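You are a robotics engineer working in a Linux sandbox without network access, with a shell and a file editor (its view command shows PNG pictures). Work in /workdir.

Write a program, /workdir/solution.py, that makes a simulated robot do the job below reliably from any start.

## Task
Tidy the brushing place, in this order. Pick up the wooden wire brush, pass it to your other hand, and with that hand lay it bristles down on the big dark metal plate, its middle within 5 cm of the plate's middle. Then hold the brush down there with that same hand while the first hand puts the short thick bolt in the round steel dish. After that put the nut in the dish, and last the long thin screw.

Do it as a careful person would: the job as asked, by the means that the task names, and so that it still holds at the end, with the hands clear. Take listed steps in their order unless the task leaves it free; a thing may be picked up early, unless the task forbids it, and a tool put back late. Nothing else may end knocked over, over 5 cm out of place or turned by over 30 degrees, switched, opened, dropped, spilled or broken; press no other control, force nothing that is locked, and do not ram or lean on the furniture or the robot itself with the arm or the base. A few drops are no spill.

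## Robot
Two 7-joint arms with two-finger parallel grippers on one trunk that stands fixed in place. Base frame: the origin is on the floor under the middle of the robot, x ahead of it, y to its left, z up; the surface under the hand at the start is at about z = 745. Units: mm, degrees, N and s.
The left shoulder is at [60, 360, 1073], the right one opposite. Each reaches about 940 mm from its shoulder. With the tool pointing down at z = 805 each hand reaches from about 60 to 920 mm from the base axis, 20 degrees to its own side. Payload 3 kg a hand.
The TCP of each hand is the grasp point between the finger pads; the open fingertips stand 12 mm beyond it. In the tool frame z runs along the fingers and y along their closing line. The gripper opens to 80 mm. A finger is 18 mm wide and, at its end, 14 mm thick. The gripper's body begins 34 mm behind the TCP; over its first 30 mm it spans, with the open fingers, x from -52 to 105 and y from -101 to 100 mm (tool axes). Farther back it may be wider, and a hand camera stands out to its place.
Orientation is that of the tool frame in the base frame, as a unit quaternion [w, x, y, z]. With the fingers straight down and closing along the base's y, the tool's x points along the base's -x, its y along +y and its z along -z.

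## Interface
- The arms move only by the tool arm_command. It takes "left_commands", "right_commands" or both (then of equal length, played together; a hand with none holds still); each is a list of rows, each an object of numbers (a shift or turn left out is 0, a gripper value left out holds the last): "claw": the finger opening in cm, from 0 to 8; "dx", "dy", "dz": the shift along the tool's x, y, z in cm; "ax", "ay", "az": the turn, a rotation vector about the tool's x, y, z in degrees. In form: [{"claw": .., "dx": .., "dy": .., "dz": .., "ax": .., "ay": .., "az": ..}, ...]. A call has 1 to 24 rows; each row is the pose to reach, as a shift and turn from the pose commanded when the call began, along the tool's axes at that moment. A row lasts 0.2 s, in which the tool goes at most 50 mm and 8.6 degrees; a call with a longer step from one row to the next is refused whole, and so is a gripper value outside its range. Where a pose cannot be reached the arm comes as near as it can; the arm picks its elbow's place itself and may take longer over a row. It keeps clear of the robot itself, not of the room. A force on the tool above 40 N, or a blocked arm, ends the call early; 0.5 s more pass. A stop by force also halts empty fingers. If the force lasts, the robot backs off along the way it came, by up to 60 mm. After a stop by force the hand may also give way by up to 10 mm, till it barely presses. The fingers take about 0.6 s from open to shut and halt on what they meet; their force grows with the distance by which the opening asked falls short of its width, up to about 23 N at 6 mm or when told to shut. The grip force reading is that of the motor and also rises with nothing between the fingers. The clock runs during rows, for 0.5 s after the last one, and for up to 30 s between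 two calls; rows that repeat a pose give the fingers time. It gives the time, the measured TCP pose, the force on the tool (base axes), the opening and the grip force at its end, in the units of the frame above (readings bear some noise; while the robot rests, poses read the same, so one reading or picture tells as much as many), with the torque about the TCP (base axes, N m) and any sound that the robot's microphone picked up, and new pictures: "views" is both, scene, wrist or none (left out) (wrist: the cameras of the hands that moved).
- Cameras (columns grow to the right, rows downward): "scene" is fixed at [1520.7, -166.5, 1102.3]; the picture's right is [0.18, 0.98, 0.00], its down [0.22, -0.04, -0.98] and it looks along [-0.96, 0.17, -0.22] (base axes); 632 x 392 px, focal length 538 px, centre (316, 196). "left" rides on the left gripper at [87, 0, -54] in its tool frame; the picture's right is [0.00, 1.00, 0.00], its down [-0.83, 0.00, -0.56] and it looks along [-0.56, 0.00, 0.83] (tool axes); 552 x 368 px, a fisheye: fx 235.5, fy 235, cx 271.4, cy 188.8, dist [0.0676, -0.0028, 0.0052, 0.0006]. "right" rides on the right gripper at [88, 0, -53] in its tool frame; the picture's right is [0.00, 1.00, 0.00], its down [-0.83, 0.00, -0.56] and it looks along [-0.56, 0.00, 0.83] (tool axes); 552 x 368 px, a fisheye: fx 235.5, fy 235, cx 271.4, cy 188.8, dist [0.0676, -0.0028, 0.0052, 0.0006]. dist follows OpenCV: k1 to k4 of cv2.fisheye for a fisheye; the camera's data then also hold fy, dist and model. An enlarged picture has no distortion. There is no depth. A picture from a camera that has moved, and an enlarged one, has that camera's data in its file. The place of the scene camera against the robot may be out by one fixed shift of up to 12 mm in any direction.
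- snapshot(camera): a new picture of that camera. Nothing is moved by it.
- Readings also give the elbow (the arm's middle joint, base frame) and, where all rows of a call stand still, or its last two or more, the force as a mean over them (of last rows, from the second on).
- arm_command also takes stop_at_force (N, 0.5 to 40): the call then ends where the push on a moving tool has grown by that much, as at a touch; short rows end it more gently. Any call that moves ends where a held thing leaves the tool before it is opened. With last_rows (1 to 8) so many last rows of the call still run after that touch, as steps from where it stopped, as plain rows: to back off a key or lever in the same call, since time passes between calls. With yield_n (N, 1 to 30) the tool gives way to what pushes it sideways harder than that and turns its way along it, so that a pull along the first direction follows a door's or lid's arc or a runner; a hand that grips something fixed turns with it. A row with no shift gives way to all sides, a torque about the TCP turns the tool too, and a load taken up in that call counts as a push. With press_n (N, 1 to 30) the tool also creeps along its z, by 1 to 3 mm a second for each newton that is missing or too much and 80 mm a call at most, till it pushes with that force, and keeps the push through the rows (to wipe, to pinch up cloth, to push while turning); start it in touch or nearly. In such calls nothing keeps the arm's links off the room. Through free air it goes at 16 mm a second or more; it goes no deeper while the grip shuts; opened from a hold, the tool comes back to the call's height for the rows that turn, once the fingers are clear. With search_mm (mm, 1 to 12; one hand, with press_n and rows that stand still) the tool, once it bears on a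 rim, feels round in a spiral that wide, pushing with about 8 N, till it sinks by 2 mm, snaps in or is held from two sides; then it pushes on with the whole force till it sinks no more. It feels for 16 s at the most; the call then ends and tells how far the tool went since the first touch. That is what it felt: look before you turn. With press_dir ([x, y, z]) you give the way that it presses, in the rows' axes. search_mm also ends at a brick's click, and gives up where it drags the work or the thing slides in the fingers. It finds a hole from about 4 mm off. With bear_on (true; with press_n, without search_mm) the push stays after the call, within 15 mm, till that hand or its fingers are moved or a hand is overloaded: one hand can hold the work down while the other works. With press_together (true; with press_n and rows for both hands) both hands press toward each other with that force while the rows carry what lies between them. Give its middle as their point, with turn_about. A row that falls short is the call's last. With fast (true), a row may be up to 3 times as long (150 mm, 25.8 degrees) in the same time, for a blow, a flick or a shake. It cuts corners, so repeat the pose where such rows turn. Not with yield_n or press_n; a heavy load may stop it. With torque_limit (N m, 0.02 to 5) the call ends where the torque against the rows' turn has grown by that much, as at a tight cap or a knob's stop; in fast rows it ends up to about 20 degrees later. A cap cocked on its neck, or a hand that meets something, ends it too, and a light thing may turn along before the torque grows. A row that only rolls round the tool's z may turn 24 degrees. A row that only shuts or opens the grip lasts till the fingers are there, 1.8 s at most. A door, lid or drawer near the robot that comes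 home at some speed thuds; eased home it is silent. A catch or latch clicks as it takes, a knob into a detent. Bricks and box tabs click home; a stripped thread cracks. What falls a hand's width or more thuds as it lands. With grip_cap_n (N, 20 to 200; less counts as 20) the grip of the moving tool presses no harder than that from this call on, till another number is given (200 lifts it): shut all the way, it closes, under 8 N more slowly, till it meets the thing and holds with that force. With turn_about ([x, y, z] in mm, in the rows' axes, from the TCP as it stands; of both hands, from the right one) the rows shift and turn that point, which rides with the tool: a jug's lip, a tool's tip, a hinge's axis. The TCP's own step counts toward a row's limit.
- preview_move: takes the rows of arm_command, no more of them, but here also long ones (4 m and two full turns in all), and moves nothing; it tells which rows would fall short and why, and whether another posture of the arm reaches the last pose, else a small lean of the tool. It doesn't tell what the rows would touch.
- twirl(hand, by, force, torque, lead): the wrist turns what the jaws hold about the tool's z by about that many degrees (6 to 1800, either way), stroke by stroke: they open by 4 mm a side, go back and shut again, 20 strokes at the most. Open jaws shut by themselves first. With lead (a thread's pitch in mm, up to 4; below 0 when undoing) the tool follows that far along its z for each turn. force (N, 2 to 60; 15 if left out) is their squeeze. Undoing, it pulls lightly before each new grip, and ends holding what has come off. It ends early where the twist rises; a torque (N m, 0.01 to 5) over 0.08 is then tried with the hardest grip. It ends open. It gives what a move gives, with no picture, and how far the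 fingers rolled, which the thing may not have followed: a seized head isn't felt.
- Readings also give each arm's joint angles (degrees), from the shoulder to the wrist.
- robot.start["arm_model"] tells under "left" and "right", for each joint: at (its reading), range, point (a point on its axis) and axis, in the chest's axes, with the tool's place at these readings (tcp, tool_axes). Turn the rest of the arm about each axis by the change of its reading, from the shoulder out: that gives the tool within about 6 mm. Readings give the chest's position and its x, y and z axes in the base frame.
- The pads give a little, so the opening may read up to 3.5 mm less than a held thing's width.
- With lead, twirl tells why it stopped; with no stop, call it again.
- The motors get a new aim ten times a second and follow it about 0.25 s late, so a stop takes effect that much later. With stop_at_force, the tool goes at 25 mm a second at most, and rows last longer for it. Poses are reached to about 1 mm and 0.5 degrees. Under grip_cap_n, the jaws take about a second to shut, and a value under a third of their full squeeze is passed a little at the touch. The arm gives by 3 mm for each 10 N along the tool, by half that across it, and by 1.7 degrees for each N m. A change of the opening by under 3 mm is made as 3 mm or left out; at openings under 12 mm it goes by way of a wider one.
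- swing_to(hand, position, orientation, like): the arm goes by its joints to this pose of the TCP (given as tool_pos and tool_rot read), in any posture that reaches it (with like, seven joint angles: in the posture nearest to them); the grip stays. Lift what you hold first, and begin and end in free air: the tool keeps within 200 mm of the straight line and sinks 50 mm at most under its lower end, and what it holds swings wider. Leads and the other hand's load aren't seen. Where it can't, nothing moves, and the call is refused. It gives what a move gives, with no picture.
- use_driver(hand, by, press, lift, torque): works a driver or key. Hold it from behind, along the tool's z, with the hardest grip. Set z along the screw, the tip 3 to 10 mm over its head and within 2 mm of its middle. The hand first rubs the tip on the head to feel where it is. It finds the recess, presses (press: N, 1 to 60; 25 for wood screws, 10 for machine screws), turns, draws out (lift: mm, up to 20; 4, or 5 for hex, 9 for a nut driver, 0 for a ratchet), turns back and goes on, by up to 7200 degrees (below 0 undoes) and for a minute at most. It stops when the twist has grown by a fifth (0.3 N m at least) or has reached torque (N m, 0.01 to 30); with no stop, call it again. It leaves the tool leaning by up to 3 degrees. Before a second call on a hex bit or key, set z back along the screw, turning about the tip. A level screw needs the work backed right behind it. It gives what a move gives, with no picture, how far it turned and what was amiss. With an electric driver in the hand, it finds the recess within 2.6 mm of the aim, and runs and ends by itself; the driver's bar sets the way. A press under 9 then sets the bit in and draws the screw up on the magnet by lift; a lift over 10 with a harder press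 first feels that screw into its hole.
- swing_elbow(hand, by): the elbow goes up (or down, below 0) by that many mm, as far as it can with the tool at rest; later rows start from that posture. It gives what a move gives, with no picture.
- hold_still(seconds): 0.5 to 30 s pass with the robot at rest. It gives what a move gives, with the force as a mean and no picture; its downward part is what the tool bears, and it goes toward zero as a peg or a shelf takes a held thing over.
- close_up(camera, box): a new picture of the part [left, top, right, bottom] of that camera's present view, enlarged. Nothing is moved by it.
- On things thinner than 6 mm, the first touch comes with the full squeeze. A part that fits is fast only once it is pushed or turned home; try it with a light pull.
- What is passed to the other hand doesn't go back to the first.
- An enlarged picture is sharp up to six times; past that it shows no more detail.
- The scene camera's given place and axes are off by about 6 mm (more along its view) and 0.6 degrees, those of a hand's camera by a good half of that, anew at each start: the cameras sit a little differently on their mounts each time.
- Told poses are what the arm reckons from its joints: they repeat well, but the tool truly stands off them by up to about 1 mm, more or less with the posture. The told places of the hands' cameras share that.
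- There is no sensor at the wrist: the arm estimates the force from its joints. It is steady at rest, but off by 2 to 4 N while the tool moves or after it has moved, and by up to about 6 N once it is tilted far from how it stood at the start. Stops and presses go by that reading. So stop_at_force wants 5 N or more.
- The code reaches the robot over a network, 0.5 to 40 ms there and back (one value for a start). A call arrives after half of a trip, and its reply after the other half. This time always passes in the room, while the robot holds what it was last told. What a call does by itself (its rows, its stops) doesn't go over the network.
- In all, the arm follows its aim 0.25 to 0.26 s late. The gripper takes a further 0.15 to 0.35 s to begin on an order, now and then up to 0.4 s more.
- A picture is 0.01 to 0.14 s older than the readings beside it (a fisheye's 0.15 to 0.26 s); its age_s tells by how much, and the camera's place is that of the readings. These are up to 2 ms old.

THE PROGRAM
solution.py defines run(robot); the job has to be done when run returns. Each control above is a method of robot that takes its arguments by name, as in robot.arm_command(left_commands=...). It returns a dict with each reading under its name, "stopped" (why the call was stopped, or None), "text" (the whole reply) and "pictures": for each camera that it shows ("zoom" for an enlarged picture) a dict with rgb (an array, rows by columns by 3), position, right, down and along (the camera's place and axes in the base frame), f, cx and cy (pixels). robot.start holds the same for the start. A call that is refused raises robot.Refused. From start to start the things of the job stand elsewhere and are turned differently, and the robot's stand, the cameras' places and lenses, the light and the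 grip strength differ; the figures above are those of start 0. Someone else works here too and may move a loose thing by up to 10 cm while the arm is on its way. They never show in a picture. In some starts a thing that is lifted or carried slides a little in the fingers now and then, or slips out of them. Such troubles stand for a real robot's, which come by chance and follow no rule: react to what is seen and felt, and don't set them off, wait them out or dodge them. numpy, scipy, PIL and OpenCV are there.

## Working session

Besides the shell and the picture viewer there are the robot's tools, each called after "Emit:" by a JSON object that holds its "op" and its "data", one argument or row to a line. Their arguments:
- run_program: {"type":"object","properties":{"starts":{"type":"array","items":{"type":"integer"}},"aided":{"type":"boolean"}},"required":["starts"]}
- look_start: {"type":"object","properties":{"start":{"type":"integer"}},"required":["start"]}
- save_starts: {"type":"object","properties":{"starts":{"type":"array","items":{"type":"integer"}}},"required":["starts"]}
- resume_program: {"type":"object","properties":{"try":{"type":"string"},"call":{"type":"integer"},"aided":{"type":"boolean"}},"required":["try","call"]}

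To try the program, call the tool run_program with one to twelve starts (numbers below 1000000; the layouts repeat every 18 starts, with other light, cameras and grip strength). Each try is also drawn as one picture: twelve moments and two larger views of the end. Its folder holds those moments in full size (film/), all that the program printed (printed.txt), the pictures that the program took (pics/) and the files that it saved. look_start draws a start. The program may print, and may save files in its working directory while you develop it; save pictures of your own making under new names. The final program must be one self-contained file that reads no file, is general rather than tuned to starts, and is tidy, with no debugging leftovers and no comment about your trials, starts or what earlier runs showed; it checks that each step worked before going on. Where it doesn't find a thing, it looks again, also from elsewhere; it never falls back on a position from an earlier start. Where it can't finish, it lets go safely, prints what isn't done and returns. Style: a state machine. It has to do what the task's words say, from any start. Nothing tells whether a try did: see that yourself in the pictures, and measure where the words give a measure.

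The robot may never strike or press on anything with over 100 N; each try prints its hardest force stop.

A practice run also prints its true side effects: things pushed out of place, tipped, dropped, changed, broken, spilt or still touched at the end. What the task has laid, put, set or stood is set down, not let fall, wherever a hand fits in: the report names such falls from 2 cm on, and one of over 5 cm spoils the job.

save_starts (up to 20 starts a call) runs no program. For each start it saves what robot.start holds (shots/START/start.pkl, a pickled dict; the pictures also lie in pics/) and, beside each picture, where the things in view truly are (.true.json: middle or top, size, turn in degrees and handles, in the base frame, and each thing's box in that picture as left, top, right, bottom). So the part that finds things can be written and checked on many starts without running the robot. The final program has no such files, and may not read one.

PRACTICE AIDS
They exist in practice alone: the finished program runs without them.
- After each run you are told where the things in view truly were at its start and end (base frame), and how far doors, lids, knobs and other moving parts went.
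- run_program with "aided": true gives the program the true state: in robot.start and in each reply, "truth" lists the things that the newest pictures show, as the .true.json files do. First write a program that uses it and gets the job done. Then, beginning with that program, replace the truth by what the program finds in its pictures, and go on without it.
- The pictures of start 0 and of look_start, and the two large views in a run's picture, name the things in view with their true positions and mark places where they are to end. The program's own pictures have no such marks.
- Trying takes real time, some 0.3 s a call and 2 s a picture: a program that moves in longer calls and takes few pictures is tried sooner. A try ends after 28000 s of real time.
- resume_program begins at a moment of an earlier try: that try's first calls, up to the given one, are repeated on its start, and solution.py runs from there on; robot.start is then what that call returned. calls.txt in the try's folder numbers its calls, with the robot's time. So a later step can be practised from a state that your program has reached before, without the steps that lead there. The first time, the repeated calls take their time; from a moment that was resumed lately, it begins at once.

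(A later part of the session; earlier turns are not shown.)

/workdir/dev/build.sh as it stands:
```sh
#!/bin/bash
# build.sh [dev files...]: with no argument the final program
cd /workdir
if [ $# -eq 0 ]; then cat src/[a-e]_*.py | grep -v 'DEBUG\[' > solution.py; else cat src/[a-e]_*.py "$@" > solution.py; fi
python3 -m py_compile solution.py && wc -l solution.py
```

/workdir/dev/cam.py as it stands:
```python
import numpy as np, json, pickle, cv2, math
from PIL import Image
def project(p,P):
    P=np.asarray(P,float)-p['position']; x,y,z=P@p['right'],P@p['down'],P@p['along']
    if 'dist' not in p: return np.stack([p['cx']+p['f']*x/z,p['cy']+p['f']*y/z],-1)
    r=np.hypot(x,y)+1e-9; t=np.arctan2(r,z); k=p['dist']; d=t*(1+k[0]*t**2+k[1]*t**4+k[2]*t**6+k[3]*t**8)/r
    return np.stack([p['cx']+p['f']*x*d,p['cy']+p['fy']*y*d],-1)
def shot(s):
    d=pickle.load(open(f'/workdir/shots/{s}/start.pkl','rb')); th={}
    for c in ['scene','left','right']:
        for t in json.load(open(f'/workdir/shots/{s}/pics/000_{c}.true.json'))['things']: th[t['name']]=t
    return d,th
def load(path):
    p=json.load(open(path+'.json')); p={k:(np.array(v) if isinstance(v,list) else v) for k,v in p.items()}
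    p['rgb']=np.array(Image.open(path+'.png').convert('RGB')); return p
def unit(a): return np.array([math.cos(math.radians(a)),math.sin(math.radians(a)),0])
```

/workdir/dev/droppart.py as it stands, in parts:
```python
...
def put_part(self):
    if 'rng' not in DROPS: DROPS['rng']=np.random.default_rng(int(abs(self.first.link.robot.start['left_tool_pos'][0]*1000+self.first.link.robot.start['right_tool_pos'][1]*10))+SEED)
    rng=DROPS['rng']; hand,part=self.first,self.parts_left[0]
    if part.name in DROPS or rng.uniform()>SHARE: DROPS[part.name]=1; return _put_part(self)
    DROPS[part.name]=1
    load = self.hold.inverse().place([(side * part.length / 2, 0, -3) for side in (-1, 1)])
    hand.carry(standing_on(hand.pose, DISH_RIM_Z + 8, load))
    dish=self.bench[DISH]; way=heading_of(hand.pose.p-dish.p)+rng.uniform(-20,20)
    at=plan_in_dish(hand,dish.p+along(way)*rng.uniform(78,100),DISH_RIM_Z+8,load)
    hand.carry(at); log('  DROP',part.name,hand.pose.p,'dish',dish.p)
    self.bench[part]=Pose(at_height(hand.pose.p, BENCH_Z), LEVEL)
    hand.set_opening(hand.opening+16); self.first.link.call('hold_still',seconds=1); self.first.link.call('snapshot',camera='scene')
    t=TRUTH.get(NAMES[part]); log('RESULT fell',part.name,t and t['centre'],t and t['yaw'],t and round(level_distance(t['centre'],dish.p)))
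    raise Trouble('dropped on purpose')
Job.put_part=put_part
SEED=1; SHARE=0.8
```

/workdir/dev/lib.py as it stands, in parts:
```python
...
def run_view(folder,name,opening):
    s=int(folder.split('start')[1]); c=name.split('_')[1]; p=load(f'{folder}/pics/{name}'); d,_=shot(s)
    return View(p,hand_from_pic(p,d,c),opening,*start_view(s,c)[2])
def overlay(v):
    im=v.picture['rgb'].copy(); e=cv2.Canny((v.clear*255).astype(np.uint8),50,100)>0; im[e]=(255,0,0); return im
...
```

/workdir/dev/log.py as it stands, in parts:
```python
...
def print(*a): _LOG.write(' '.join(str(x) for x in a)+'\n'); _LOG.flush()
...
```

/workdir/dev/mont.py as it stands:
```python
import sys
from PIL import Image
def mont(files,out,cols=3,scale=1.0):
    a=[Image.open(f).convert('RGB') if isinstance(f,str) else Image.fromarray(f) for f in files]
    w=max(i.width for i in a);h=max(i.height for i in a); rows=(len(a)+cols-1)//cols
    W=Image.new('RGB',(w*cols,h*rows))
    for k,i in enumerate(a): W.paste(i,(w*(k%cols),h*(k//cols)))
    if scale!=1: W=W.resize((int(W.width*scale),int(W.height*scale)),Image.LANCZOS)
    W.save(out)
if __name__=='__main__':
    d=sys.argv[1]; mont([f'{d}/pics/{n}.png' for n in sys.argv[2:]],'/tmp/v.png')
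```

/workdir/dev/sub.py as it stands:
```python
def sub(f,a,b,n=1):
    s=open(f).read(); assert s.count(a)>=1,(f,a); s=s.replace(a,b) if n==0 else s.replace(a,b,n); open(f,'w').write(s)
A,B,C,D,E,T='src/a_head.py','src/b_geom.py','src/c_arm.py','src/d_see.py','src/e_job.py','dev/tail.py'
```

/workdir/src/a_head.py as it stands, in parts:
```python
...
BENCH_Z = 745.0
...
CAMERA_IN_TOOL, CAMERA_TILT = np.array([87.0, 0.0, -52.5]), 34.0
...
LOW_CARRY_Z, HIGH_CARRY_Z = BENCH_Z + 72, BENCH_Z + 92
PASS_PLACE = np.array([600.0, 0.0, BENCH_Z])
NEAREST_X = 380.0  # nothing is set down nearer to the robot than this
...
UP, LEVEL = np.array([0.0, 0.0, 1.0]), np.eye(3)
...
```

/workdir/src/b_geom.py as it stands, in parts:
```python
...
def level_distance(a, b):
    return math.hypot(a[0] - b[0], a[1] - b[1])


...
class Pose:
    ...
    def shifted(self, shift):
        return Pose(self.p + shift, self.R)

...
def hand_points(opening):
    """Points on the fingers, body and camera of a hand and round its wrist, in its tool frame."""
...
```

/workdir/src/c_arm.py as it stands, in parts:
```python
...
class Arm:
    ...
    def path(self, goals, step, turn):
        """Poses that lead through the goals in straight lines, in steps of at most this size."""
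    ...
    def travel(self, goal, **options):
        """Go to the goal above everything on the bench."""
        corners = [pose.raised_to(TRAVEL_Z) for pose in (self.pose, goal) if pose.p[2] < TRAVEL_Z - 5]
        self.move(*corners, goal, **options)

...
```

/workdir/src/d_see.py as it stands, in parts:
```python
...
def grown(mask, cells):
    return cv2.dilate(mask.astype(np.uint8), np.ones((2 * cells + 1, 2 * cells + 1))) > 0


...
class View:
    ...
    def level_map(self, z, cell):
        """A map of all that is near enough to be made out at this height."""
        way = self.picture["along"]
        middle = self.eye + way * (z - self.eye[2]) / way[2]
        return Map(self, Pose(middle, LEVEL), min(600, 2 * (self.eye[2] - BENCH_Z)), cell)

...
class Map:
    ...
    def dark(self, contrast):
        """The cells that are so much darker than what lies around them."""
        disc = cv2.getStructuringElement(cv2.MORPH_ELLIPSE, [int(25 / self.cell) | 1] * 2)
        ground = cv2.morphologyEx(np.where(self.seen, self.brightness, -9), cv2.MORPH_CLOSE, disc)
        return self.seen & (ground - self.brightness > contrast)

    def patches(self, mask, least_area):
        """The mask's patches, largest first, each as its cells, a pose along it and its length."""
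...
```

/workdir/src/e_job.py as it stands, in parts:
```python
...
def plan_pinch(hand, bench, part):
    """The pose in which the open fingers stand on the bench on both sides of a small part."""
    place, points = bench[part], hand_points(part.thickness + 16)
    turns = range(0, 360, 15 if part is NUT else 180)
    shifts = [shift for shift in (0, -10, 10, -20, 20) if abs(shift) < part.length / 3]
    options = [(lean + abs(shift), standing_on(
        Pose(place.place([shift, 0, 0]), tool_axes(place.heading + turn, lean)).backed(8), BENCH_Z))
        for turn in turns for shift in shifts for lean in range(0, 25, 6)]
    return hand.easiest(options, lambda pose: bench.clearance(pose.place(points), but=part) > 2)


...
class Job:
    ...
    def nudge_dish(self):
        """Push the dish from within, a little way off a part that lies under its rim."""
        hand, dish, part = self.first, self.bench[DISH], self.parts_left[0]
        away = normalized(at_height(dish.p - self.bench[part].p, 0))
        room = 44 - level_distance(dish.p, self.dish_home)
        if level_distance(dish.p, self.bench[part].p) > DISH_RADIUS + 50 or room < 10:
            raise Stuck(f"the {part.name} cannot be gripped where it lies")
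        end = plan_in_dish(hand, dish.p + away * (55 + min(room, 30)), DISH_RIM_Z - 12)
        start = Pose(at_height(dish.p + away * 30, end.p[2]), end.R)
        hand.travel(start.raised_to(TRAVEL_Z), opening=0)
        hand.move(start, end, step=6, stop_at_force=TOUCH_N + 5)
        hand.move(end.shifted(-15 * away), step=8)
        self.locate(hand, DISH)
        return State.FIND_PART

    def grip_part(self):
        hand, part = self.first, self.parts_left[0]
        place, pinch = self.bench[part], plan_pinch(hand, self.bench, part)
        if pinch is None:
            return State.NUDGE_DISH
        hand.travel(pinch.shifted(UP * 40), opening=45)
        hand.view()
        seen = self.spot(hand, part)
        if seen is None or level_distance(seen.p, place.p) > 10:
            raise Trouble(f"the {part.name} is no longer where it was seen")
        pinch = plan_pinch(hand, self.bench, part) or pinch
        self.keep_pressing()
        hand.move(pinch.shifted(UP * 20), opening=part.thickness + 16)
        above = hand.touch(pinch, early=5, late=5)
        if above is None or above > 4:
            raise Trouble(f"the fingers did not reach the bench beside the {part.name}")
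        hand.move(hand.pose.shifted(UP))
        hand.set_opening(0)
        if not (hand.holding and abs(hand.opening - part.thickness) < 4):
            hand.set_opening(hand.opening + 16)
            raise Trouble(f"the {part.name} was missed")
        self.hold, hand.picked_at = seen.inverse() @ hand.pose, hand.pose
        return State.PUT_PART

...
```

Emit:
{"op": "run_program", "data": {
  "starts": [0,2,3,7,9,12,15,17],
  "aided": true
}}

```text
start 0: the program ran to its end; ended at 292 s after 218 calls; force stops 0; side effects: none; picture: runs/024_start0/film.png
truly, at the start (base frame, mm): wire brush middle [671.0, 36.0, 765.0], turned 22.0 degrees; cast plate middle [539.0, 383.0, 753.0], turned 103.0 degrees; short bolt middle [622.0, -70.0, 750.0], turned -90.0 degrees; steel parts dish middle [748.0, -241.0, 766.0], turned 138.0 degrees; steel nut middle [408.0, -300.0, 748.0], turned 65.0 degrees; 75 mm screw middle [538.0, -130.0, 749.0], turned -90.0 degrees
truly, at the end (base frame, mm): wire brush middle [539.0, 386.0, 781.0], turned 90.0 degrees; cast plate middle [539.0, 383.0, 753.0], turned 103.0 degrees; short bolt middle [743.0, -213.0, 764.0], turned -82.0 degrees; steel parts dish middle [748.0, -241.0, 766.0], turned 139.0 degrees; steel nut middle [755.0, -269.0, 762.0], turned -51.0 degrees; 75 mm screw middle [749.0, -240.0, 763.0], turned 99.0 degrees
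HOLD_DOWN: the brush is no longer where it was seen
The brush does not stand in the plate's middle.
PUT_PART: dropped on purpose
PUT_PART: dropped on purpose
The brush stands on the plate; the bolt, the nut and the screw lie in the dish.

start 2: the program ran to its end; ended at 237 s after 171 calls; force stops 0; side effects: none; picture: runs/024_start2/film.png
truly, at the start (base frame, mm): wire brush middle [657.0, -95.0, 765.0], turned -168.0 degrees; cast plate middle [523.0, 215.0, 753.0], turned 76.0 degrees; short bolt middle [622.0, -170.0, 750.0], turned -90.0 degrees; steel parts dish middle [907.0, -194.0, 766.0], turned 112.0 degrees; steel nut middle [417.0, -296.0, 748.0], turned -95.0 degrees; 75 mm screw middle [538.0, -230.0, 749.0], turned -90.0 degrees
truly, at the end (base frame, mm): wire brush middle [525.0, 218.0, 781.0], turned -90.0 degrees; cast plate middle [523.0, 215.0, 753.0], turned 76.0 degrees; short bolt middle [881.0, -169.0, 764.0], turned -76.0 degrees; steel parts dish middle [906.0, -195.0, 766.0], turned 112.0 degrees; steel nut middle [893.0, -224.0, 762.0], turned -172.0 degrees; 75 mm screw middle [889.0, -197.0, 763.0], turned -79.0 degrees
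PUT_PART: dropped on purpose
PUT_PART: dropped on purpose
The brush stands on the plate; the bolt, the nut and the screw lie in the dish.

start 3: the program ran to its end; ended at 245 s after 182 calls; force stops 0; side effects: none; picture: runs/024_start3/film.png
truly, at the start (base frame, mm): wire brush middle [789.0, -88.0, 765.0], turned -171.0 degrees; cast plate middle [534.0, 224.0, 753.0], turned -101.0 degrees; short bolt middle [572.0, -170.0, 750.0], turned -90.0 degrees; steel parts dish middle [592.0, -410.0, 766.0], turned -15.0 degrees; steel nut middle [392.0, -86.0, 748.0], turned 83.0 degrees; 75 mm screw middle [488.0, -230.0, 749.0], turned -90.0 degrees
truly, at the end (base frame, mm): wire brush middle [532.0, 217.0, 781.0], turned -90.0 degrees; cast plate middle [534.0, 224.0, 753.0], turned -101.0 degrees; short bolt middle [598.0, -411.0, 764.0], turned -95.0 degrees; steel parts dish middle [595.0, -438.0, 766.0], turned -17.0 degrees; steel nut middle [592.0, -466.0, 762.0], turned 170.0 degrees; 75 mm screw middle [594.0, -437.0, 763.0], turned -98.0 degrees; grease brush middle [800.0, 430.0, 753.0], turned -90.0 degrees
PUT_PART: dropped on purpose
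PUT_PART: dropped on purpose
The brush stands on the plate; the bolt, the nut and the screw lie in the dish.

start 7: the program ran to its end; ended at 253 s after 186 calls; force stops 0; side effects: none; picture: runs/024_start7/film.png
truly, at the start (base frame, mm): wire brush middle [569.0, -154.0, 765.0], turned -10.0 degrees; cast plate middle [518.0, 208.0, 753.0], turned 88.0 degrees; short bolt middle [622.0, -220.0, 750.0], turned -90.0 degrees; steel parts dish middle [862.0, -460.0, 766.0], turned -169.0 degrees; steel nut middle [619.0, -418.0, 748.0], turned 169.0 degrees; 75 mm screw middle [538.0, -280.0, 749.0], turned -90.0 degrees
truly, at the end (base frame, mm): wire brush middle [520.0, 208.0, 781.0], turned 90.0 degrees; cast plate middle [518.0, 208.0, 753.0], turned 87.0 degrees; short bolt middle [853.0, -436.0, 764.0], turned -100.0 degrees; steel parts dish middle [865.0, -464.0, 766.0], turned -170.0 degrees; steel nut middle [842.0, -491.0, 762.0], turned 129.0 degrees; 75 mm screw middle [844.0, -463.0, 763.0], turned 82.0 degrees
PUT_PART: dropped on purpose
NUDGE_DISH: stopped in row 16 (right hand): the force on the tool changed by as much as was asked
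PUT_PART: dropped on purpose
The brush stands on the plate; the bolt, the nut and the screw lie in the dish.

start 9: the program ran to its end; ended at 278 s after 211 calls; force stops 0; side effects: none; picture: runs/024_start9/film.png
truly, at the start (base frame, mm): wire brush middle [650.0, -70.0, 765.0], turned 0.0 degrees; cast plate middle [556.0, 297.0, 753.0], turned 55.0 degrees; short bolt middle [622.0, -170.0, 750.0], turned -90.0 degrees; steel parts dish middle [705.0, -378.0, 766.0], turned -109.0 degrees; steel nut middle [446.0, -162.0, 748.0], turned -61.0 degrees; 75 mm screw middle [538.0, -230.0, 749.0], turned -90.0 degrees
truly, at the end (base frame, mm): wire brush middle [555.0, 297.0, 781.0], turned 90.0 degrees; cast plate middle [556.0, 297.0, 753.0], turned 54.0 degrees; short bolt middle [717.0, -389.0, 764.0], turned -91.0 degrees; steel parts dish middle [718.0, -420.0, 766.0], turned -111.0 degrees; steel nut middle [715.0, -449.0, 762.0], turned -113.0 degrees; 75 mm screw middle [718.0, -419.0, 763.0], turned -93.0 degrees
PUT_PART: dropped on purpose
PUT_PART: dropped on purpose
PUT_PART: dropped on purpose
The brush stands on the plate; the bolt, the nut and the screw lie in the dish.

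start 12: the program ran to its end; ended at 203 s after 143 calls; force stops 0; side effects: none; picture: runs/024_start12/film.png
truly, at the start (base frame, mm): wire brush middle [600.0, -70.0, 765.0], turned 0.0 degrees; cast plate middle [633.0, 146.0, 753.0], turned 3.0 degrees; short bolt middle [572.0, -170.0, 750.0], turned -90.0 degrees; steel parts dish middle [777.0, -299.0, 766.0], turned 165.0 degrees; steel nut middle [589.0, -310.0, 748.0], turned 4.0 degrees; 75 mm screw middle [488.0, -230.0, 749.0], turned -90.0 degrees
truly, at the end (base frame, mm): wire brush middle [636.0, 145.0, 781.0], turned 90.0 degrees; cast plate middle [633.0, 146.0, 753.0], turned 2.0 degrees; short bolt middle [773.0, -272.0, 764.0], turned -83.0 degrees; steel parts dish middle [777.0, -299.0, 766.0], turned 165.0 degrees; steel nut middle [780.0, -327.0, 762.0], turned 4.0 degrees; 75 mm screw middle [777.0, -298.0, 763.0], turned -85.0 degrees; grease brush middle [800.0, 430.0, 753.0], turned -90.0 degrees
PUT_PART: dropped on purpose
The brush stands on the plate; the bolt, the nut and the screw lie in the dish.

start 15: the program ran to its end; ended at 321 s after 239 calls; force stops 0; side effects: none; picture: runs/024_start15/film.png
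truly, at the start (base frame, mm): wire brush middle [700.0, -20.0, 765.0], turned 0.0 degrees; cast plate middle [667.0, 263.0, 753.0], turned -75.0 degrees; short bolt middle [672.0, -120.0, 750.0], turned -90.0 degrees; steel parts dish middle [845.0, -366.0, 766.0], turned 27.0 degrees; steel nut middle [737.0, -82.0, 748.0], turned 34.0 degrees; 75 mm screw middle [588.0, -180.0, 749.0], turned -90.0 degrees
truly, at the end (base frame, mm): wire brush middle [668.0, 265.0, 781.0], turned 90.0 degrees; cast plate middle [667.0, 263.0, 753.0], turned -75.0 degrees; short bolt middle [831.0, -339.0, 764.0], turned -88.0 degrees; steel parts dish middle [845.0, -366.0, 766.0], turned 28.0 degrees; steel nut middle [831.0, -398.0, 762.0], turned 59.0 degrees; 75 mm screw middle [845.0, -368.0, 763.0], turned -91.0 degrees
PUT_PART: dropped on purpose
GRIP_PART: the nut is no longer where it was seen
GRIP_PART: the nut is no longer where it was seen
GRIP_PART: the nut is no longer where it was seen
GRIP_PART: the nut is no longer where it was seen
GRIP_PART: the nut is no longer where it was seen
PUT_PART: dropped on purpose
The brush stands on the plate; the bolt, the nut and the screw lie in the dish.

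start 17: the program ran to its end; ended at 444 s after 342 calls; force stops 0; side effects: none; picture: runs/024_start17/film.png
truly, at the start (base frame, mm): wire brush middle [550.0, -100.0, 765.0], turned -1.0 degrees; cast plate middle [504.0, 215.0, 753.0], turned -100.0 degrees; short bolt middle [622.0, -220.0, 750.0], turned -90.0 degrees; steel parts dish middle [800.0, -226.0, 766.0], turned -169.0 degrees; steel nut middle [709.0, -458.0, 748.0], turned 29.0 degrees; 75 mm screw middle [538.0, -280.0, 749.0], turned -90.0 degrees
truly, at the end (base frame, mm): wire brush middle [509.0, 216.0, 781.0], turned 90.0 degrees; cast plate middle [504.0, 215.0, 753.0], turned -100.0 degrees; short bolt middle [720.0, -216.0, 750.0], turned -68.0 degrees; steel parts dish middle [816.0, -232.0, 766.0], turned -167.0 degrees; steel nut middle [709.0, -458.0, 748.0], turned 29.0 degrees; 75 mm screw middle [538.0, -280.0, 749.0], turned -90.0 degrees
PASS_BRUSH: stopped in row 5 (right hand): the held thing left the tool
PUT_PART: dropped on purpose
GRIP_PART: the bolt was missed
GRIP_PART: the bolt was missed
GRIP_PART: the bolt was missed
GRIP_PART: the bolt was missed
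GRIP_PART: the bolt was missed
GRIP_PART: the bolt was missed
GRIP_PART: the bolt was missed
GRIP_PART: the bolt was missed
GRIP_PART: the bolt was missed
Stopped because FIND_PART was tried 12 times. Not done: putting the bolt in the dish, putting the nut in the dish, putting the screw in the dish.
```

```bash
cd /workdir; for d in runs/024_start*; do echo $d $(grep -E "RESULT|NUDGE_DISH w" $d/log.txt | sed 's/ wR.*//; s/RESULT fell//' | tr '\n' ';'); done; sed -n '/DROP/,$p' runs/024_start17/log.txt | grep -v swung | cut -c1-150 | head -50; echo; sed -n '/DROP/,$p' runs/024_start15/log.txt | grep -v -E "swung|contents" | cut -c1-130 | head -36
```

```text
runs/024_start0 nut [669.0, -254.0, 797.0] 41.0 79; screw [667.0, -183.0, 749.0] 121.0 99;
runs/024_start12 nut [686.0, -286.0, 748.0] -11.0 89;
runs/024_start15 nut [802.0, -286.0, 748.0] 8.0 90; screw [787.0, -287.0, 749.0] -84.0 98;
runs/024_start17 bolt [715.0, -221.0, 768.0] -73.0 84;224s NUDGE_DISH;402s NUDGE_DISH;
runs/024_start2 nut [818.0, -185.0, 748.0] -178.0 89; screw [806.0, -132.0, 749.0] -66.0 118;
runs/024_start3 bolt [584.0, -315.0, 750.0] -86.0 96;110s NUDGE_DISH; nut [517.0, -338.0, 748.0] -152.0 126;
runs/024_start7 nut [780.0, -438.0, 748.0] 141.0 83;149s NUDGE_DISH; screw [795.0, -370.0, 749.0] 102.0 117;
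runs/024_start9 bolt [698.0, -281.0, 750.0] -83.0 98;109s NUDGE_DISH; nut [631.0, -358.0, 748.0] -121.0 88; screw [663.0, -320.0, 749.0] -56.0 95;235s NUDGE_DISH;
  DROP bolt [ 706.4 -219.7  807.9] dish [ 799.  -226.3  787. ]
RESULT fell bolt [715.0, -221.0, 768.0] -73.0 84
215s RECOVER wR 22.1 wL 0.0 FL [-2.0, -0.7, 12.7] brush [507.0, 216.0, 781.0] 89.0 0
218s CHECK_PART wR 38.2 wL 0.0 FL [-1.5, -0.8, 12.9] brush [507.0, 216.0, 781.0] 89.0 0
   spot r dish [ 798.6 -225.2  787. ] [0. 0. 0.] ERR [-1.4  0.8] 0.97
   contents 0 []
   contents 0 []
222s FIND_PART wR 80.1 wL 0.0 FL [-1.4, -0.7, 12.4] brush [507.0, 216.0, 781.0] 89.0 0
   spot r bolt [ 721.2 -219.5  749. ] [-164.8    0.     0. ] ERR [6.2 1.5] 
224s GRIP_PART wR 80.1 wL 0.0 FL [-1.3, -0.8, 12.4] brush [507.0, 216.0, 781.0] 89.0 0
224s NUDGE_DISH wR 80.1 wL 0.0 FL [-1.3, -0.8, 12.4] brush [507.0, 216.0, 781.0] 89.0 0
   spot r dish [ 806.2 -229.2  787. ] [0. 0. 0.] ERR [-0.8 -0.2] 0.97
235s FIND_PART wR 79.8 wL 0.0 FL [-1.4, -1.0, 12.2] brush [507.0, 216.0, 781.0] 89.0 0
   spot r bolt [ 718.3 -219.   749. ] [-158.6    0.     0. ] ERR [-0.7  0. ] 
237s GRIP_PART wR 79.8 wL 0.0 FL [-1.3, -1.2, 12.2] brush [507.0, 216.0, 781.0] 89.0 0
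   spot r bolt [ 717.5 -218.9  749. ] [-158.9    0.     0. ] ERR [-1.5  0.1] 
     stop: stopped in row 10 (right hand): the force on the tool changed by as much as was asked; the F [-1.5, -0.8, 12.1] [0.3, 0.7, 1.8]
   touch right 0.8 [ 707.9 -222.6  757.8] w 23.9
  !! Trouble the bolt was missed
247s RECOVER wR 29.4 wL 0.0 FL [-1.4, -0.8, 12.1] brush [507.0, 216.0, 781.0] 89.0 0
251s CHECK_PART wR 45.2 wL 0.0 FL [-1.5, -0.9, 12.0] brush [507.0, 216.0, 781.0] 89.0 0
   spot r dish [ 806.4 -227.8  787. ] [0. 0. 0.] ERR [-0.6  1.2] 0.97
   contents 0 []
   contents 0 []
255s FIND_PART wR 80.1 wL 0.0 FL [-1.5, -1.1, 12.3] brush [507.0, 216.0, 781.0] 89.0 0
   spot r bolt [ 717.4 -218.7  749. ] [-159.    0.    0.] ERR [-0.6  0.3] 
257s GRIP_PART wR 80.1 wL 0.0 FL [-1.5, -0.9, 12.3] brush [507.0, 216.0, 781.0] 89.0 0
   spot r bolt [ 717.3 -218.9  749. ] [-159.4    0.     0. ] ERR [-0.7  0.1] 
     stop: stopped in row 9 (right hand): the force on the tool changed by as much as was asked; the  F [-1.4, -1.0, 12.4] [-0.1, 0.0, 1.7]
   touch right 0.7 [ 707.3 -222.1  757.7] w 23.9
  !! Trouble the bolt was missed
267s RECOVER wR 29.4 wL 0.0 FL [-1.5, -0.9, 12.4] brush [507.0, 216.0, 781.0] 89.0 0
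271s CHECK_PART wR 45.5 wL 0.0 FL [-1.5, -0.9, 12.0] brush [507.0, 216.0, 781.0] 89.0 0
   spot r dish [ 804.7 -228.7  787. ] [0. 0. 0.] ERR [-2.3  0.3] 0.97
   contents 0 []
   contents 0 []
276s FIND_PART wR 79.6 wL 0.0 FL [-1.6, -0.7, 12.4] brush [507.0, 216.0, 781.0] 89.0 0
   spot r bolt [ 717.8 -218.8  749. ] [-157.8    0.     0. ] ERR [-0.2  0.2] 
279s GRIP_PART wR 79.6 wL 0.0 FL [-1.6, -1.1, 12.3] brush [507.0, 216.0, 781.0] 89.0 0
   spot r bolt [ 716.7 -219.1  749. ] [-158.1    0.     0. ] ERR [-1.3 -0.1] 
     stop: stopped in row 12 (right hand): the force on the tool changed by as much as was asked; the F [-1.2, -0.8, 12.0] [-1.0, 2.4, 1.1]
   touch right 0.5 [ 707.3 -222.7  757.5] w 23.4
  !! Trouble the bolt was missed
289s RECOVER wR 29.6 wL 0.0 FL [-1.5, -0.9, 12.2] brush [507.0, 216.0, 781.0] 89.0 0
293s CHECK_PART wR 45.5 wL 0.0 FL [-0.3, -1.4, 10.8] brush [507.0, 216.0, 781.0] 89.0 0
   spot r dish [ 805.1 -228.3  787. ] [0. 0. 0.] ERR [-1.9  0.7] 0.98
   contents 0 []
   contents 0 []
297s FIND_PART wR 79.6 wL 0.0 FL [-1.4, -0.7, 12.2] brush [508.0, 216.0, 781.0] 89.0 0
   spot r bolt [ 717.8 -217.8  749. ] [-157.6    0.     0. ] ERR [-0.2  0.2] 

  DROP nut [ 801.2 -285.3  808.8] dish [ 844.2 -365.6  787. ]
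RESULT fell nut [802.0, -286.0, 748.0] 8.0 90
138s RECOVER wR 28.3 wL 0.0 FL [-0.4, 3.2, -2.2] brush [668.0, 265.0, 781.0] 90.0 0
143s CHECK_PART wR 44.4 wL 16.1 FL [0.6, 2.6, -2.3] brush [668.0, 265.0, 781.0] 90.0 0
   spot r dish [ 843.1 -365.3  787. ] [0. 0. 0.] ERR [-1.9  0.7] 0.98
148s FIND_PART wR 80.0 wL 16.1 FL [1.7, 2.9, 2.7] brush [668.0, 265.0, 781.0] 90.0 0
   spot r nut [ 801.2 -286.3  749. ] [-163.9    0.     0. ] ERR [-0.8 -0.3] 
150s GRIP_PART wR 80.0 wL 16.1 FL [0.1, 2.5, 2.2] brush [668.0, 265.0, 781.0] 90.0 0
   spot r nut NONE 
  !! Trouble the nut is no longer where it was seen
156s RECOVER wR 45.1 wL 16.1 FL [-0.3, 1.4, 0.4] brush [668.0, 265.0, 781.0] 90.0 0
159s CHECK_PART wR 45.1 wL 32.0 FL [0.0, 2.9, -0.2] brush [668.0, 265.0, 781.0] 90.0 0
   spot r dish [ 842.9 -366.2  787. ] [0. 0. 0.] ERR [-2.1 -0.2] 0.98
167s FIND_PART wR 80.0 wL 32.0 FL [-2.1, 3.5, -0.8] brush [668.0, 265.0, 781.0] 90.0 0
   spot r nut [ 800.7 -286.3  749. ] [-178.5    0.     0. ] ERR [-1.3 -0.3] 
170s GRIP_PART wR 80.0 wL 32.0 FL [-0.6, 1.9, -1.7] brush [668.0, 265.0, 781.0] 90.0 0
   spot r nut NONE 
  !! Trouble the nut is no longer where it was seen
175s RECOVER wR 45.1 wL 32.0 FL [0.0, 2.3, 1.6] brush [668.0, 265.0, 781.0] 90.0 0
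179s CHECK_PART wR 45.1 wL 48.1 FL [1.0, 3.6, 0.4] brush [668.0, 265.0, 781.0] 90.0 0
   spot r dish [ 842.6 -366.5  787. ] [0. 0. 0.] ERR [-2.4 -0.5] 0.97
186s FIND_PART wR 80.0 wL 48.1 FL [-1.0, 2.7, 0.3] brush [668.0, 265.0, 781.0] 90.0 0
   spot r nut [ 801.5 -286.1  749. ] [-179.4    0.     0. ] ERR [-0.5 -0.1] 
188s GRIP_PART wR 80.0 wL 48.1 FL [-0.5, 1.9, 1.3] brush [668.0, 265.0, 781.0] 90.0 0
   spot r nut NONE 
  !! Trouble the nut is no longer where it was seen
194s RECOVER wR 45.1 wL 48.1 FL [-2.2, 1.6, 1.2] brush [668.0, 265.0, 781.0] 90.0 0
196s CHECK_PART wR 45.1 wL 48.1 FL [1.2, 2.3, -0.2] brush [668.0, 265.0, 781.0] 90.0 0
   spot r dish [ 844.  -365.5  787. ] [0. 0. 0.] ERR [-1.   0.5] 0.97
203s FIND_PART wR 80.0 wL 48.1 FL [-2.0, 2.7, 1.1] brush [668.0, 265.0, 781.0] 90.0 0
   spot r nut [ 801.1 -286.2  749. ] [-153.9    0.     0. ] ERR [-0.9 -0.2] 
205s GRIP_PART wR 80.0 wL 48.1 FL [0.5, 3.9, -1.5] brush [668.0, 265.0, 781.0] 90.0 0
   spot r nut NONE 
  !! Trouble the nut is no longer where it was seen
210s RECOVER wR 45.1 wL 48.1 FL [-0.9, 2.2, 1.3] brush [668.0, 265.0, 781.0] 90.0 0
212s CHECK_PART wR 45.1 wL 48.1 FL [0.2, 1.5, 2.4] brush [668.0, 265.0, 781.0] 90.0 0
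```

```bash
cd /workdir; cat > /tmp/v2.py <<'EOF'
exec(open('/workdir/dev/lib.py').read())
from PIL import Image
import os
out=[]
for folder,near in (('runs/024_start15',(802,-286)),):
  for f in sorted(glob.glob(folder+'/pics/*_right.png')):
    name=os.path.basename(f)[:-4]; v=run_view(folder,name,45)
    if v.hand.p[2]<810 and level_distance(v.hand.p,near)<25:
        chart=v.level_map(BENCH_Z+4,1.0); ims=[]
        im=np.clip(np.exp(chart.tones)*200,0,255).astype(np.uint8); im[~chart.seen]//=3
        print(name,v.hand.p,v.hand.angles)
        for c in (0.5,0.8):
            d=chart.dark(c); im2=im.copy(); im2[d]=(255,0,0); ims.append(im2[60:-60,60:-60])
            for cells,pose,length in chart.patches(d,60):
                lighter = chart.brightness > np.median(chart.brightness[cells]) + 0.4
                if level_distance(pose.p,near)<40: print('  ',c,pose.p,round(length),cells.sum(),(chart.bare & lighter)[grown(cells, 7) & ~grown(cells, 3)].mean().round(2),chart.seen[grown(cells, 3)].all())
        o=overlay(v); out.append(np.hstack([o]+[cv2.resize(i,(368,368)) for i in ims]))
Image.fromarray(np.vstack(out[:2])).save('/tmp/v2.png')
EOF
python3 /tmp/v2.py
```

```text
125_right [ 800.4 -284.3  796.7] [ -73.7    0.1 -179.9]
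142_right [ 799.7 -284.8  797.4] [-73.6  -0.  179.7]
158_right [ 799.9 -284.8  797.8] [-74.5  -0.  179.8]
174_right [ 799.7 -284.9  796.9] [ -78.8   -0.  -180. ]
189_right [ 799.9 -285.2  797.1] [-79.1   0.2 180. ]
205_right [ 800.7 -286.7  797. ] [136.7  -0.1 179.9]
   0.5 [ 801.  -285.1  749. ] 18 198 1.0 True
   0.8 [ 800.6 -285.1  749. ] 17 174 1.0 True
```

View /tmp/v2.png

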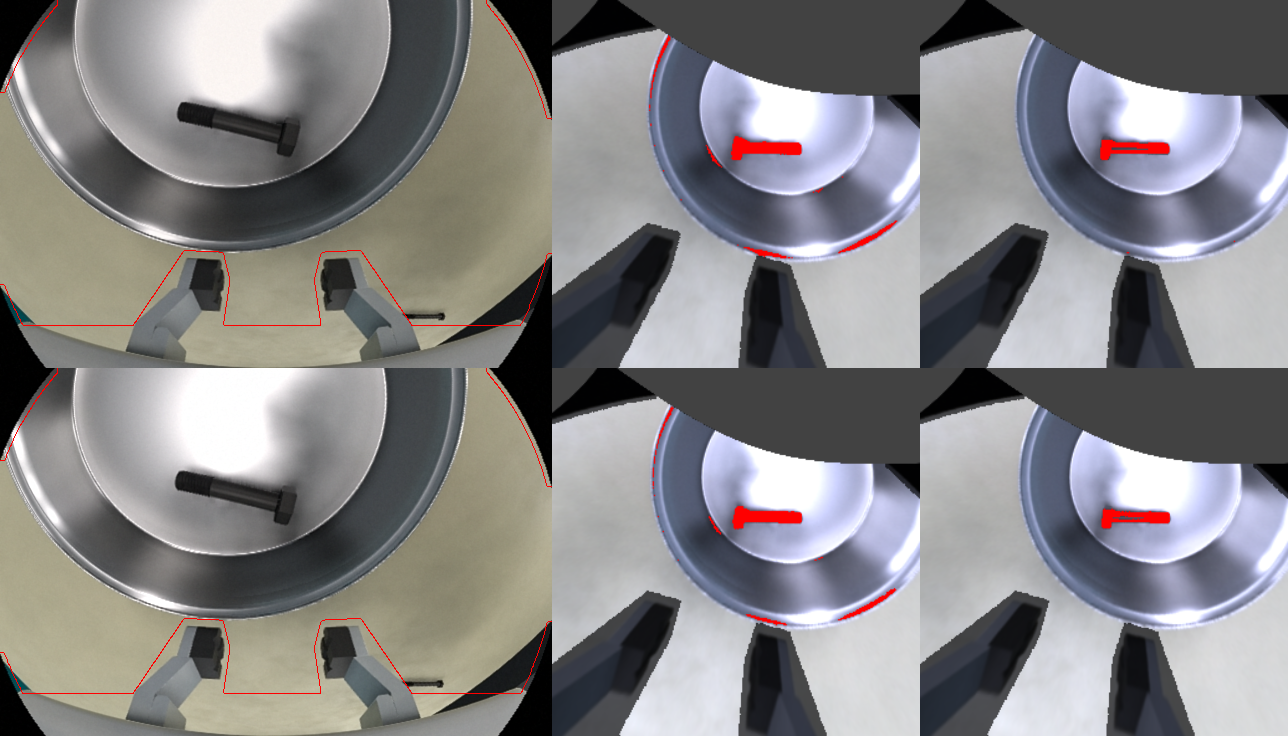

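```bash
cd /workdir; cat > /tmp/ed.py <<'EOF'
exec(open('/workdir/dev/sub.py').read())
sub(E,'''    """The pose in which the open fingers stand on the bench on both sides of a small part."""
    place, points = bench[part], hand_points(part.thickness + 16)
''','''    """The pose in which the open fingers stand astride a small part, with a clear view from above."""
    sight_line = np.linspace([16, 0, -10], CAMERA_IN_TOOL - UP * HOVER, 20)
    place, points = bench[part], np.vstack([hand_points(part.thickness + 16), sight_line])
''')
sub(E,'hand.travel(pinch.shifted(UP * 40), opening=45)','hand.travel(pinch.shifted(UP * HOVER), opening=45)')
sub(E,'abs(hand.opening - part.thickness) < 4','hand.opening < part.thickness + 8')
sub(E,'room = 44 -','room = 40 -')
sub(A,'PASS_PLACE =','HOVER = 40.0\nPASS_PLACE =')
EOF
python3 /tmp/ed.py; python3 /tmp/t8.py > /tmp/t8_after.txt 2>&1; diff <(sed 's/ [0-9.]*s$//' /tmp/t8_before.txt) <(sed 's/ [0-9.]*s$//' /tmp/t8_after.txt) | cut -c1-220; sed -i 's/^SEED=1; SHARE=0.8/SEED=2; SHARE=0.9/' dev/droppart.py; dev/build.sh dev/tail.py dev/droppart.py
```

```text
1371 solution.py
```

Emit:
{"op": "run_program", "data": {
  "starts": [1,4,5,8,10,13,15,17],
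  "aided": true
}}

```text
start 1: the program ran to its end; ended at 564 s after 486 calls; force stops 0; side effects: rusty bolt was dropped, not set down; short bolt was let fall 5 cm into its place; picture: runs/025_start1/film.png
truly, at the start (base frame, mm): wire brush middle [851.0, -149.0, 765.0], turned -124.0 degrees; cast plate middle [545.0, 257.0, 753.0], turned 73.0 degrees; short bolt middle [622.0, -220.0, 750.0], turned -90.0 degrees; steel parts dish middle [761.0, -492.0, 766.0], turned 24.0 degrees; 75 mm screw middle [538.0, -280.0, 749.0], turned -90.0 degrees
truly, at the end (base frame, mm): wire brush middle [545.0, 253.0, 781.0], turned -89.0 degrees; cast plate middle [545.0, 257.0, 753.0], turned 73.0 degrees; short bolt middle [745.0, -430.0, 750.0], turned -72.0 degrees; steel parts dish middle [761.0, -492.0, 766.0], turned 25.0 degrees; steel nut middle [730.0, -333.0, 748.0], turned 145.0 degrees; 75 mm screw middle [538.0, -280.0, 749.0], turned -90.0 degrees
PUT_PART: dropped on purpose
FIND_PART: the right arm fell short
FIND_PART: the right arm fell short
FIND_PART: the right arm fell short
FIND_PART: the right arm fell short
FIND_PART: the right arm fell short
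FIND_PART: the right arm fell short
FIND_PART: the right arm fell short
FIND_PART: the right arm fell short
FIND_PART: the right arm fell short
FIND_PART: the right arm fell short
FIND_PART: the right arm fell short
Stopped because FIND_PART was tried 12 times. Not done: putting the bolt in the dish, putting the nut in the dish, putting the screw in the dish.

start 4: the program ran to its end; ended at 270 s after 197 calls; force stops 0; side effects: none; picture: runs/025_start4/film.png
truly, at the start (base frame, mm): wire brush middle [845.0, -71.0, 765.0], turned 4.0 degrees; cast plate middle [557.0, 252.0, 753.0], turned 21.0 degrees; short bolt middle [622.0, -220.0, 750.0], turned -90.0 degrees; steel parts dish middle [839.0, -267.0, 766.0], turned -68.0 degrees; steel nut middle [480.0, -144.0, 748.0], turned -157.0 degrees; 75 mm screw middle [538.0, -280.0, 749.0], turned -90.0 degrees; grease brush middle [850.0, 380.0, 753.0], turned -90.0 degrees
truly, at the end (base frame, mm): wire brush middle [561.0, 250.0, 781.0], turned 90.0 degrees; cast plate middle [557.0, 252.0, 753.0], turned 21.0 degrees; short bolt middle [835.0, -250.0, 764.0], turned -85.0 degrees; steel parts dish middle [851.0, -276.0, 766.0], turned -68.0 degrees; steel nut middle [842.0, -306.0, 762.0], turned 156.0 degrees; 75 mm screw middle [838.0, -279.0, 763.0], turned 96.0 degrees
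PUT_PART: dropped on purpose
PUT_PART: dropped on purpose
The brush stands on the plate; the bolt, the nut and the screw lie in the dish.

start 5: the program ran to its end; ended at 279 s after 217 calls; force stops 0; side effects: none; picture: runs/025_start5/film.png
truly, at the start (base frame, mm): wire brush middle [737.0, 35.0, 765.0], turned 5.0 degrees; cast plate middle [566.0, 348.0, 753.0], turned 98.0 degrees; short bolt middle [622.0, -120.0, 750.0], turned -90.0 degrees; steel parts dish middle [809.0, -319.0, 766.0], turned 45.0 degrees; steel nut middle [570.0, -130.0, 748.0], turned -179.0 degrees; 75 mm screw middle [538.0, -180.0, 749.0], turned -90.0 degrees
truly, at the end (base frame, mm): wire brush middle [567.0, 345.0, 781.0], turned 90.0 degrees; cast plate middle [566.0, 348.0, 753.0], turned 98.0 degrees; short bolt middle [830.0, -314.0, 764.0], turned 89.0 degrees; steel parts dish middle [832.0, -344.0, 766.0], turned 39.0 degrees; steel nut middle [829.0, -373.0, 762.0], turned 177.0 degrees; 75 mm screw middle [833.0, -344.0, 763.0], turned 88.0 degrees
PUT_PART: dropped on purpose
PUT_PART: dropped on purpose
PUT_PART: dropped on purpose
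The brush stands on the plate; the bolt, the nut and the screw lie in the dish.

start 8: the program ran to its end; ended at 263 s after 183 calls; force stops 0; side effects: none; picture: runs/025_start8/film.png
truly, at the start (base frame, mm): wire brush middle [583.0, -40.0, 765.0], turned -11.0 degrees; cast plate middle [875.0, 187.0, 753.0], turned 180.0 degrees; short bolt middle [672.0, -120.0, 750.0], turned -90.0 degrees; steel parts dish middle [814.0, -398.0, 766.0], turned -60.0 degrees; steel nut middle [494.0, -144.0, 748.0], turned 67.0 degrees; 75 mm screw middle [588.0, -180.0, 749.0], turned -90.0 degrees
truly, at the end (base frame, mm): wire brush middle [874.0, 182.0, 781.0], turned 110.0 degrees; cast plate middle [875.0, 187.0, 753.0], turned 180.0 degrees; short bolt middle [830.0, -387.0, 764.0], turned -90.0 degrees; steel parts dish middle [824.0, -418.0, 766.0], turned -66.0 degrees; steel nut middle [820.0, -447.0, 765.0], turned -69.0 degrees; 75 mm screw middle [825.0, -416.0, 763.0], turned -94.0 degrees
PUT_PART: dropped on purpose
PUT_PART: dropped on purpose
The brush stands on the plate; the bolt, the nut and the screw lie in the dish.

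start 10: the program ran to its end; ended at 303 s after 230 calls; force stops 0; side effects: steel nut was let fall 4 cm into its place; picture: runs/025_start10/film.png
truly, at the start (base frame, mm): wire brush middle [838.0, -39.0, 765.0], turned -14.0 degrees; cast plate middle [620.0, 314.0, 753.0], turned -59.0 degrees; short bolt middle [672.0, -170.0, 750.0], turned -90.0 degrees; steel parts dish middle [790.0, -379.0, 766.0], turned -30.0 degrees; steel nut middle [442.0, -377.0, 748.0], turned 84.0 degrees; 75 mm screw middle [588.0, -230.0, 749.0], turned -90.0 degrees
truly, at the end (base frame, mm): wire brush middle [616.0, 317.0, 781.0], turned 90.0 degrees; cast plate middle [620.0, 314.0, 753.0], turned -59.0 degrees; short bolt middle [797.0, -382.0, 764.0], turned 97.0 degrees; steel parts dish middle [799.0, -409.0, 766.0], turned -29.0 degrees; 75 mm screw middle [588.0, -230.0, 749.0], turned -90.0 degrees
PUT_PART: dropped on purpose
PUT_PART: stopped in row 2 (right hand): the held thing left the tool
PUT_PART: dropped on purpose
Stopped because the nut cannot be gripped where it lies. Not done: putting the nut in the dish, putting the screw in the dish.

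start 13: the program ran to its end; ended at 277 s after 208 calls; force stops 0; side effects: none; picture: runs/025_start13/film.png
truly, at the start (base frame, mm): wire brush middle [859.0, -50.0, 765.0], turned 174.0 degrees; cast plate middle [560.0, 368.0, 753.0], turned 105.0 degrees; short bolt middle [622.0, -120.0, 750.0], turned -90.0 degrees; steel parts dish middle [806.0, -327.0, 766.0], turned 158.0 degrees; steel nut middle [449.0, -385.0, 748.0], turned 102.0 degrees; 75 mm screw middle [538.0, -180.0, 749.0], turned -90.0 degrees
truly, at the end (base frame, mm): wire brush middle [562.0, 366.0, 781.0], turned -90.0 degrees; cast plate middle [560.0, 368.0, 753.0], turned 105.0 degrees; short bolt middle [816.0, -318.0, 764.0], turned -86.0 degrees; steel parts dish middle [817.0, -350.0, 766.0], turned 158.0 degrees; steel nut middle [815.0, -379.0, 765.0], turned -61.0 degrees; 75 mm screw middle [817.0, -348.0, 763.0], turned 91.0 degrees
PUT_PART: dropped on purpose
PUT_PART: dropped on purpose
PUT_PART: dropped on purpose
The brush stands on the plate; the bolt, the nut and the screw lie in the dish.

start 15: the program ran to its end; ended at 209 s after 146 calls; force stops 0; side effects: steel nut was let fall 4 cm into its place; picture: runs/025_start15/film.png
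truly, at the start (base frame, mm): wire brush middle [700.0, -20.0, 765.0], turned 0.0 degrees; cast plate middle [667.0, 263.0, 753.0], turned -75.0 degrees; short bolt middle [672.0, -120.0, 750.0], turned -90.0 degrees; steel parts dish middle [845.0, -366.0, 766.0], turned 27.0 degrees; steel nut middle [737.0, -82.0, 748.0], turned 34.0 degrees; 75 mm screw middle [588.0, -180.0, 749.0], turned -90.0 degrees
truly, at the end (base frame, mm): wire brush middle [667.0, 265.0, 781.0], turned 90.0 degrees; cast plate middle [667.0, 263.0, 753.0], turned -75.0 degrees; short bolt middle [822.0, -372.0, 764.0], turned -92.0 degrees; steel parts dish middle [838.0, -400.0, 766.0], turned 21.0 degrees; steel nut middle [944.0, -321.0, 748.0], turned 36.0 degrees; 75 mm screw middle [588.0, -180.0, 749.0], turned -90.0 degrees
PUT_PART: dropped on purpose
PUT_PART: dropped on purpose
Stopped because the nut cannot be gripped where it lies. Not done: putting the nut in the dish, putting the screw in the dish.

start 17: the program ran to its end; ended at 323 s after 243 calls; force stops 0; side effects: steel nut was let fall 3 cm into its place; picture: runs/025_start17/film.png
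truly, at the start (base frame, mm): wire brush middle [550.0, -100.0, 765.0], turned -1.0 degrees; cast plate middle [504.0, 215.0, 753.0], turned -100.0 degrees; short bolt middle [622.0, -220.0, 750.0], turned -90.0 degrees; steel parts dish middle [800.0, -226.0, 766.0], turned -169.0 degrees; steel nut middle [709.0, -458.0, 748.0], turned 29.0 degrees; 75 mm screw middle [538.0, -280.0, 749.0], turned -90.0 degrees
truly, at the end (base frame, mm): wire brush middle [502.0, 218.0, 781.0], turned 90.0 degrees; cast plate middle [504.0, 215.0, 753.0], turned -100.0 degrees; short bolt middle [816.0, -209.0, 764.0], turned 105.0 degrees; steel parts dish middle [829.0, -235.0, 766.0], turned -171.0 degrees; steel nut middle [792.0, -302.0, 748.0], turned -115.0 degrees; 75 mm screw middle [538.0, -280.0, 749.0], turned -90.0 degrees
LAY_BRUSH: stopped in row 13 (left hand): the held thing left the tool
GRIP_BRUSH: the brush is no longer where it was seen
LAY_BRUSH: stopped in row 6 (left hand): the held thing left the tool
PUT_PART: dropped on purpose
PUT_PART: stopped in row 2 (right hand): the held thing left the tool
PUT_PART: dropped on purpose
Stopped because the nut cannot be gripped where it lies. Not done: putting the nut in the dish, putting the screw in the dish.
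```

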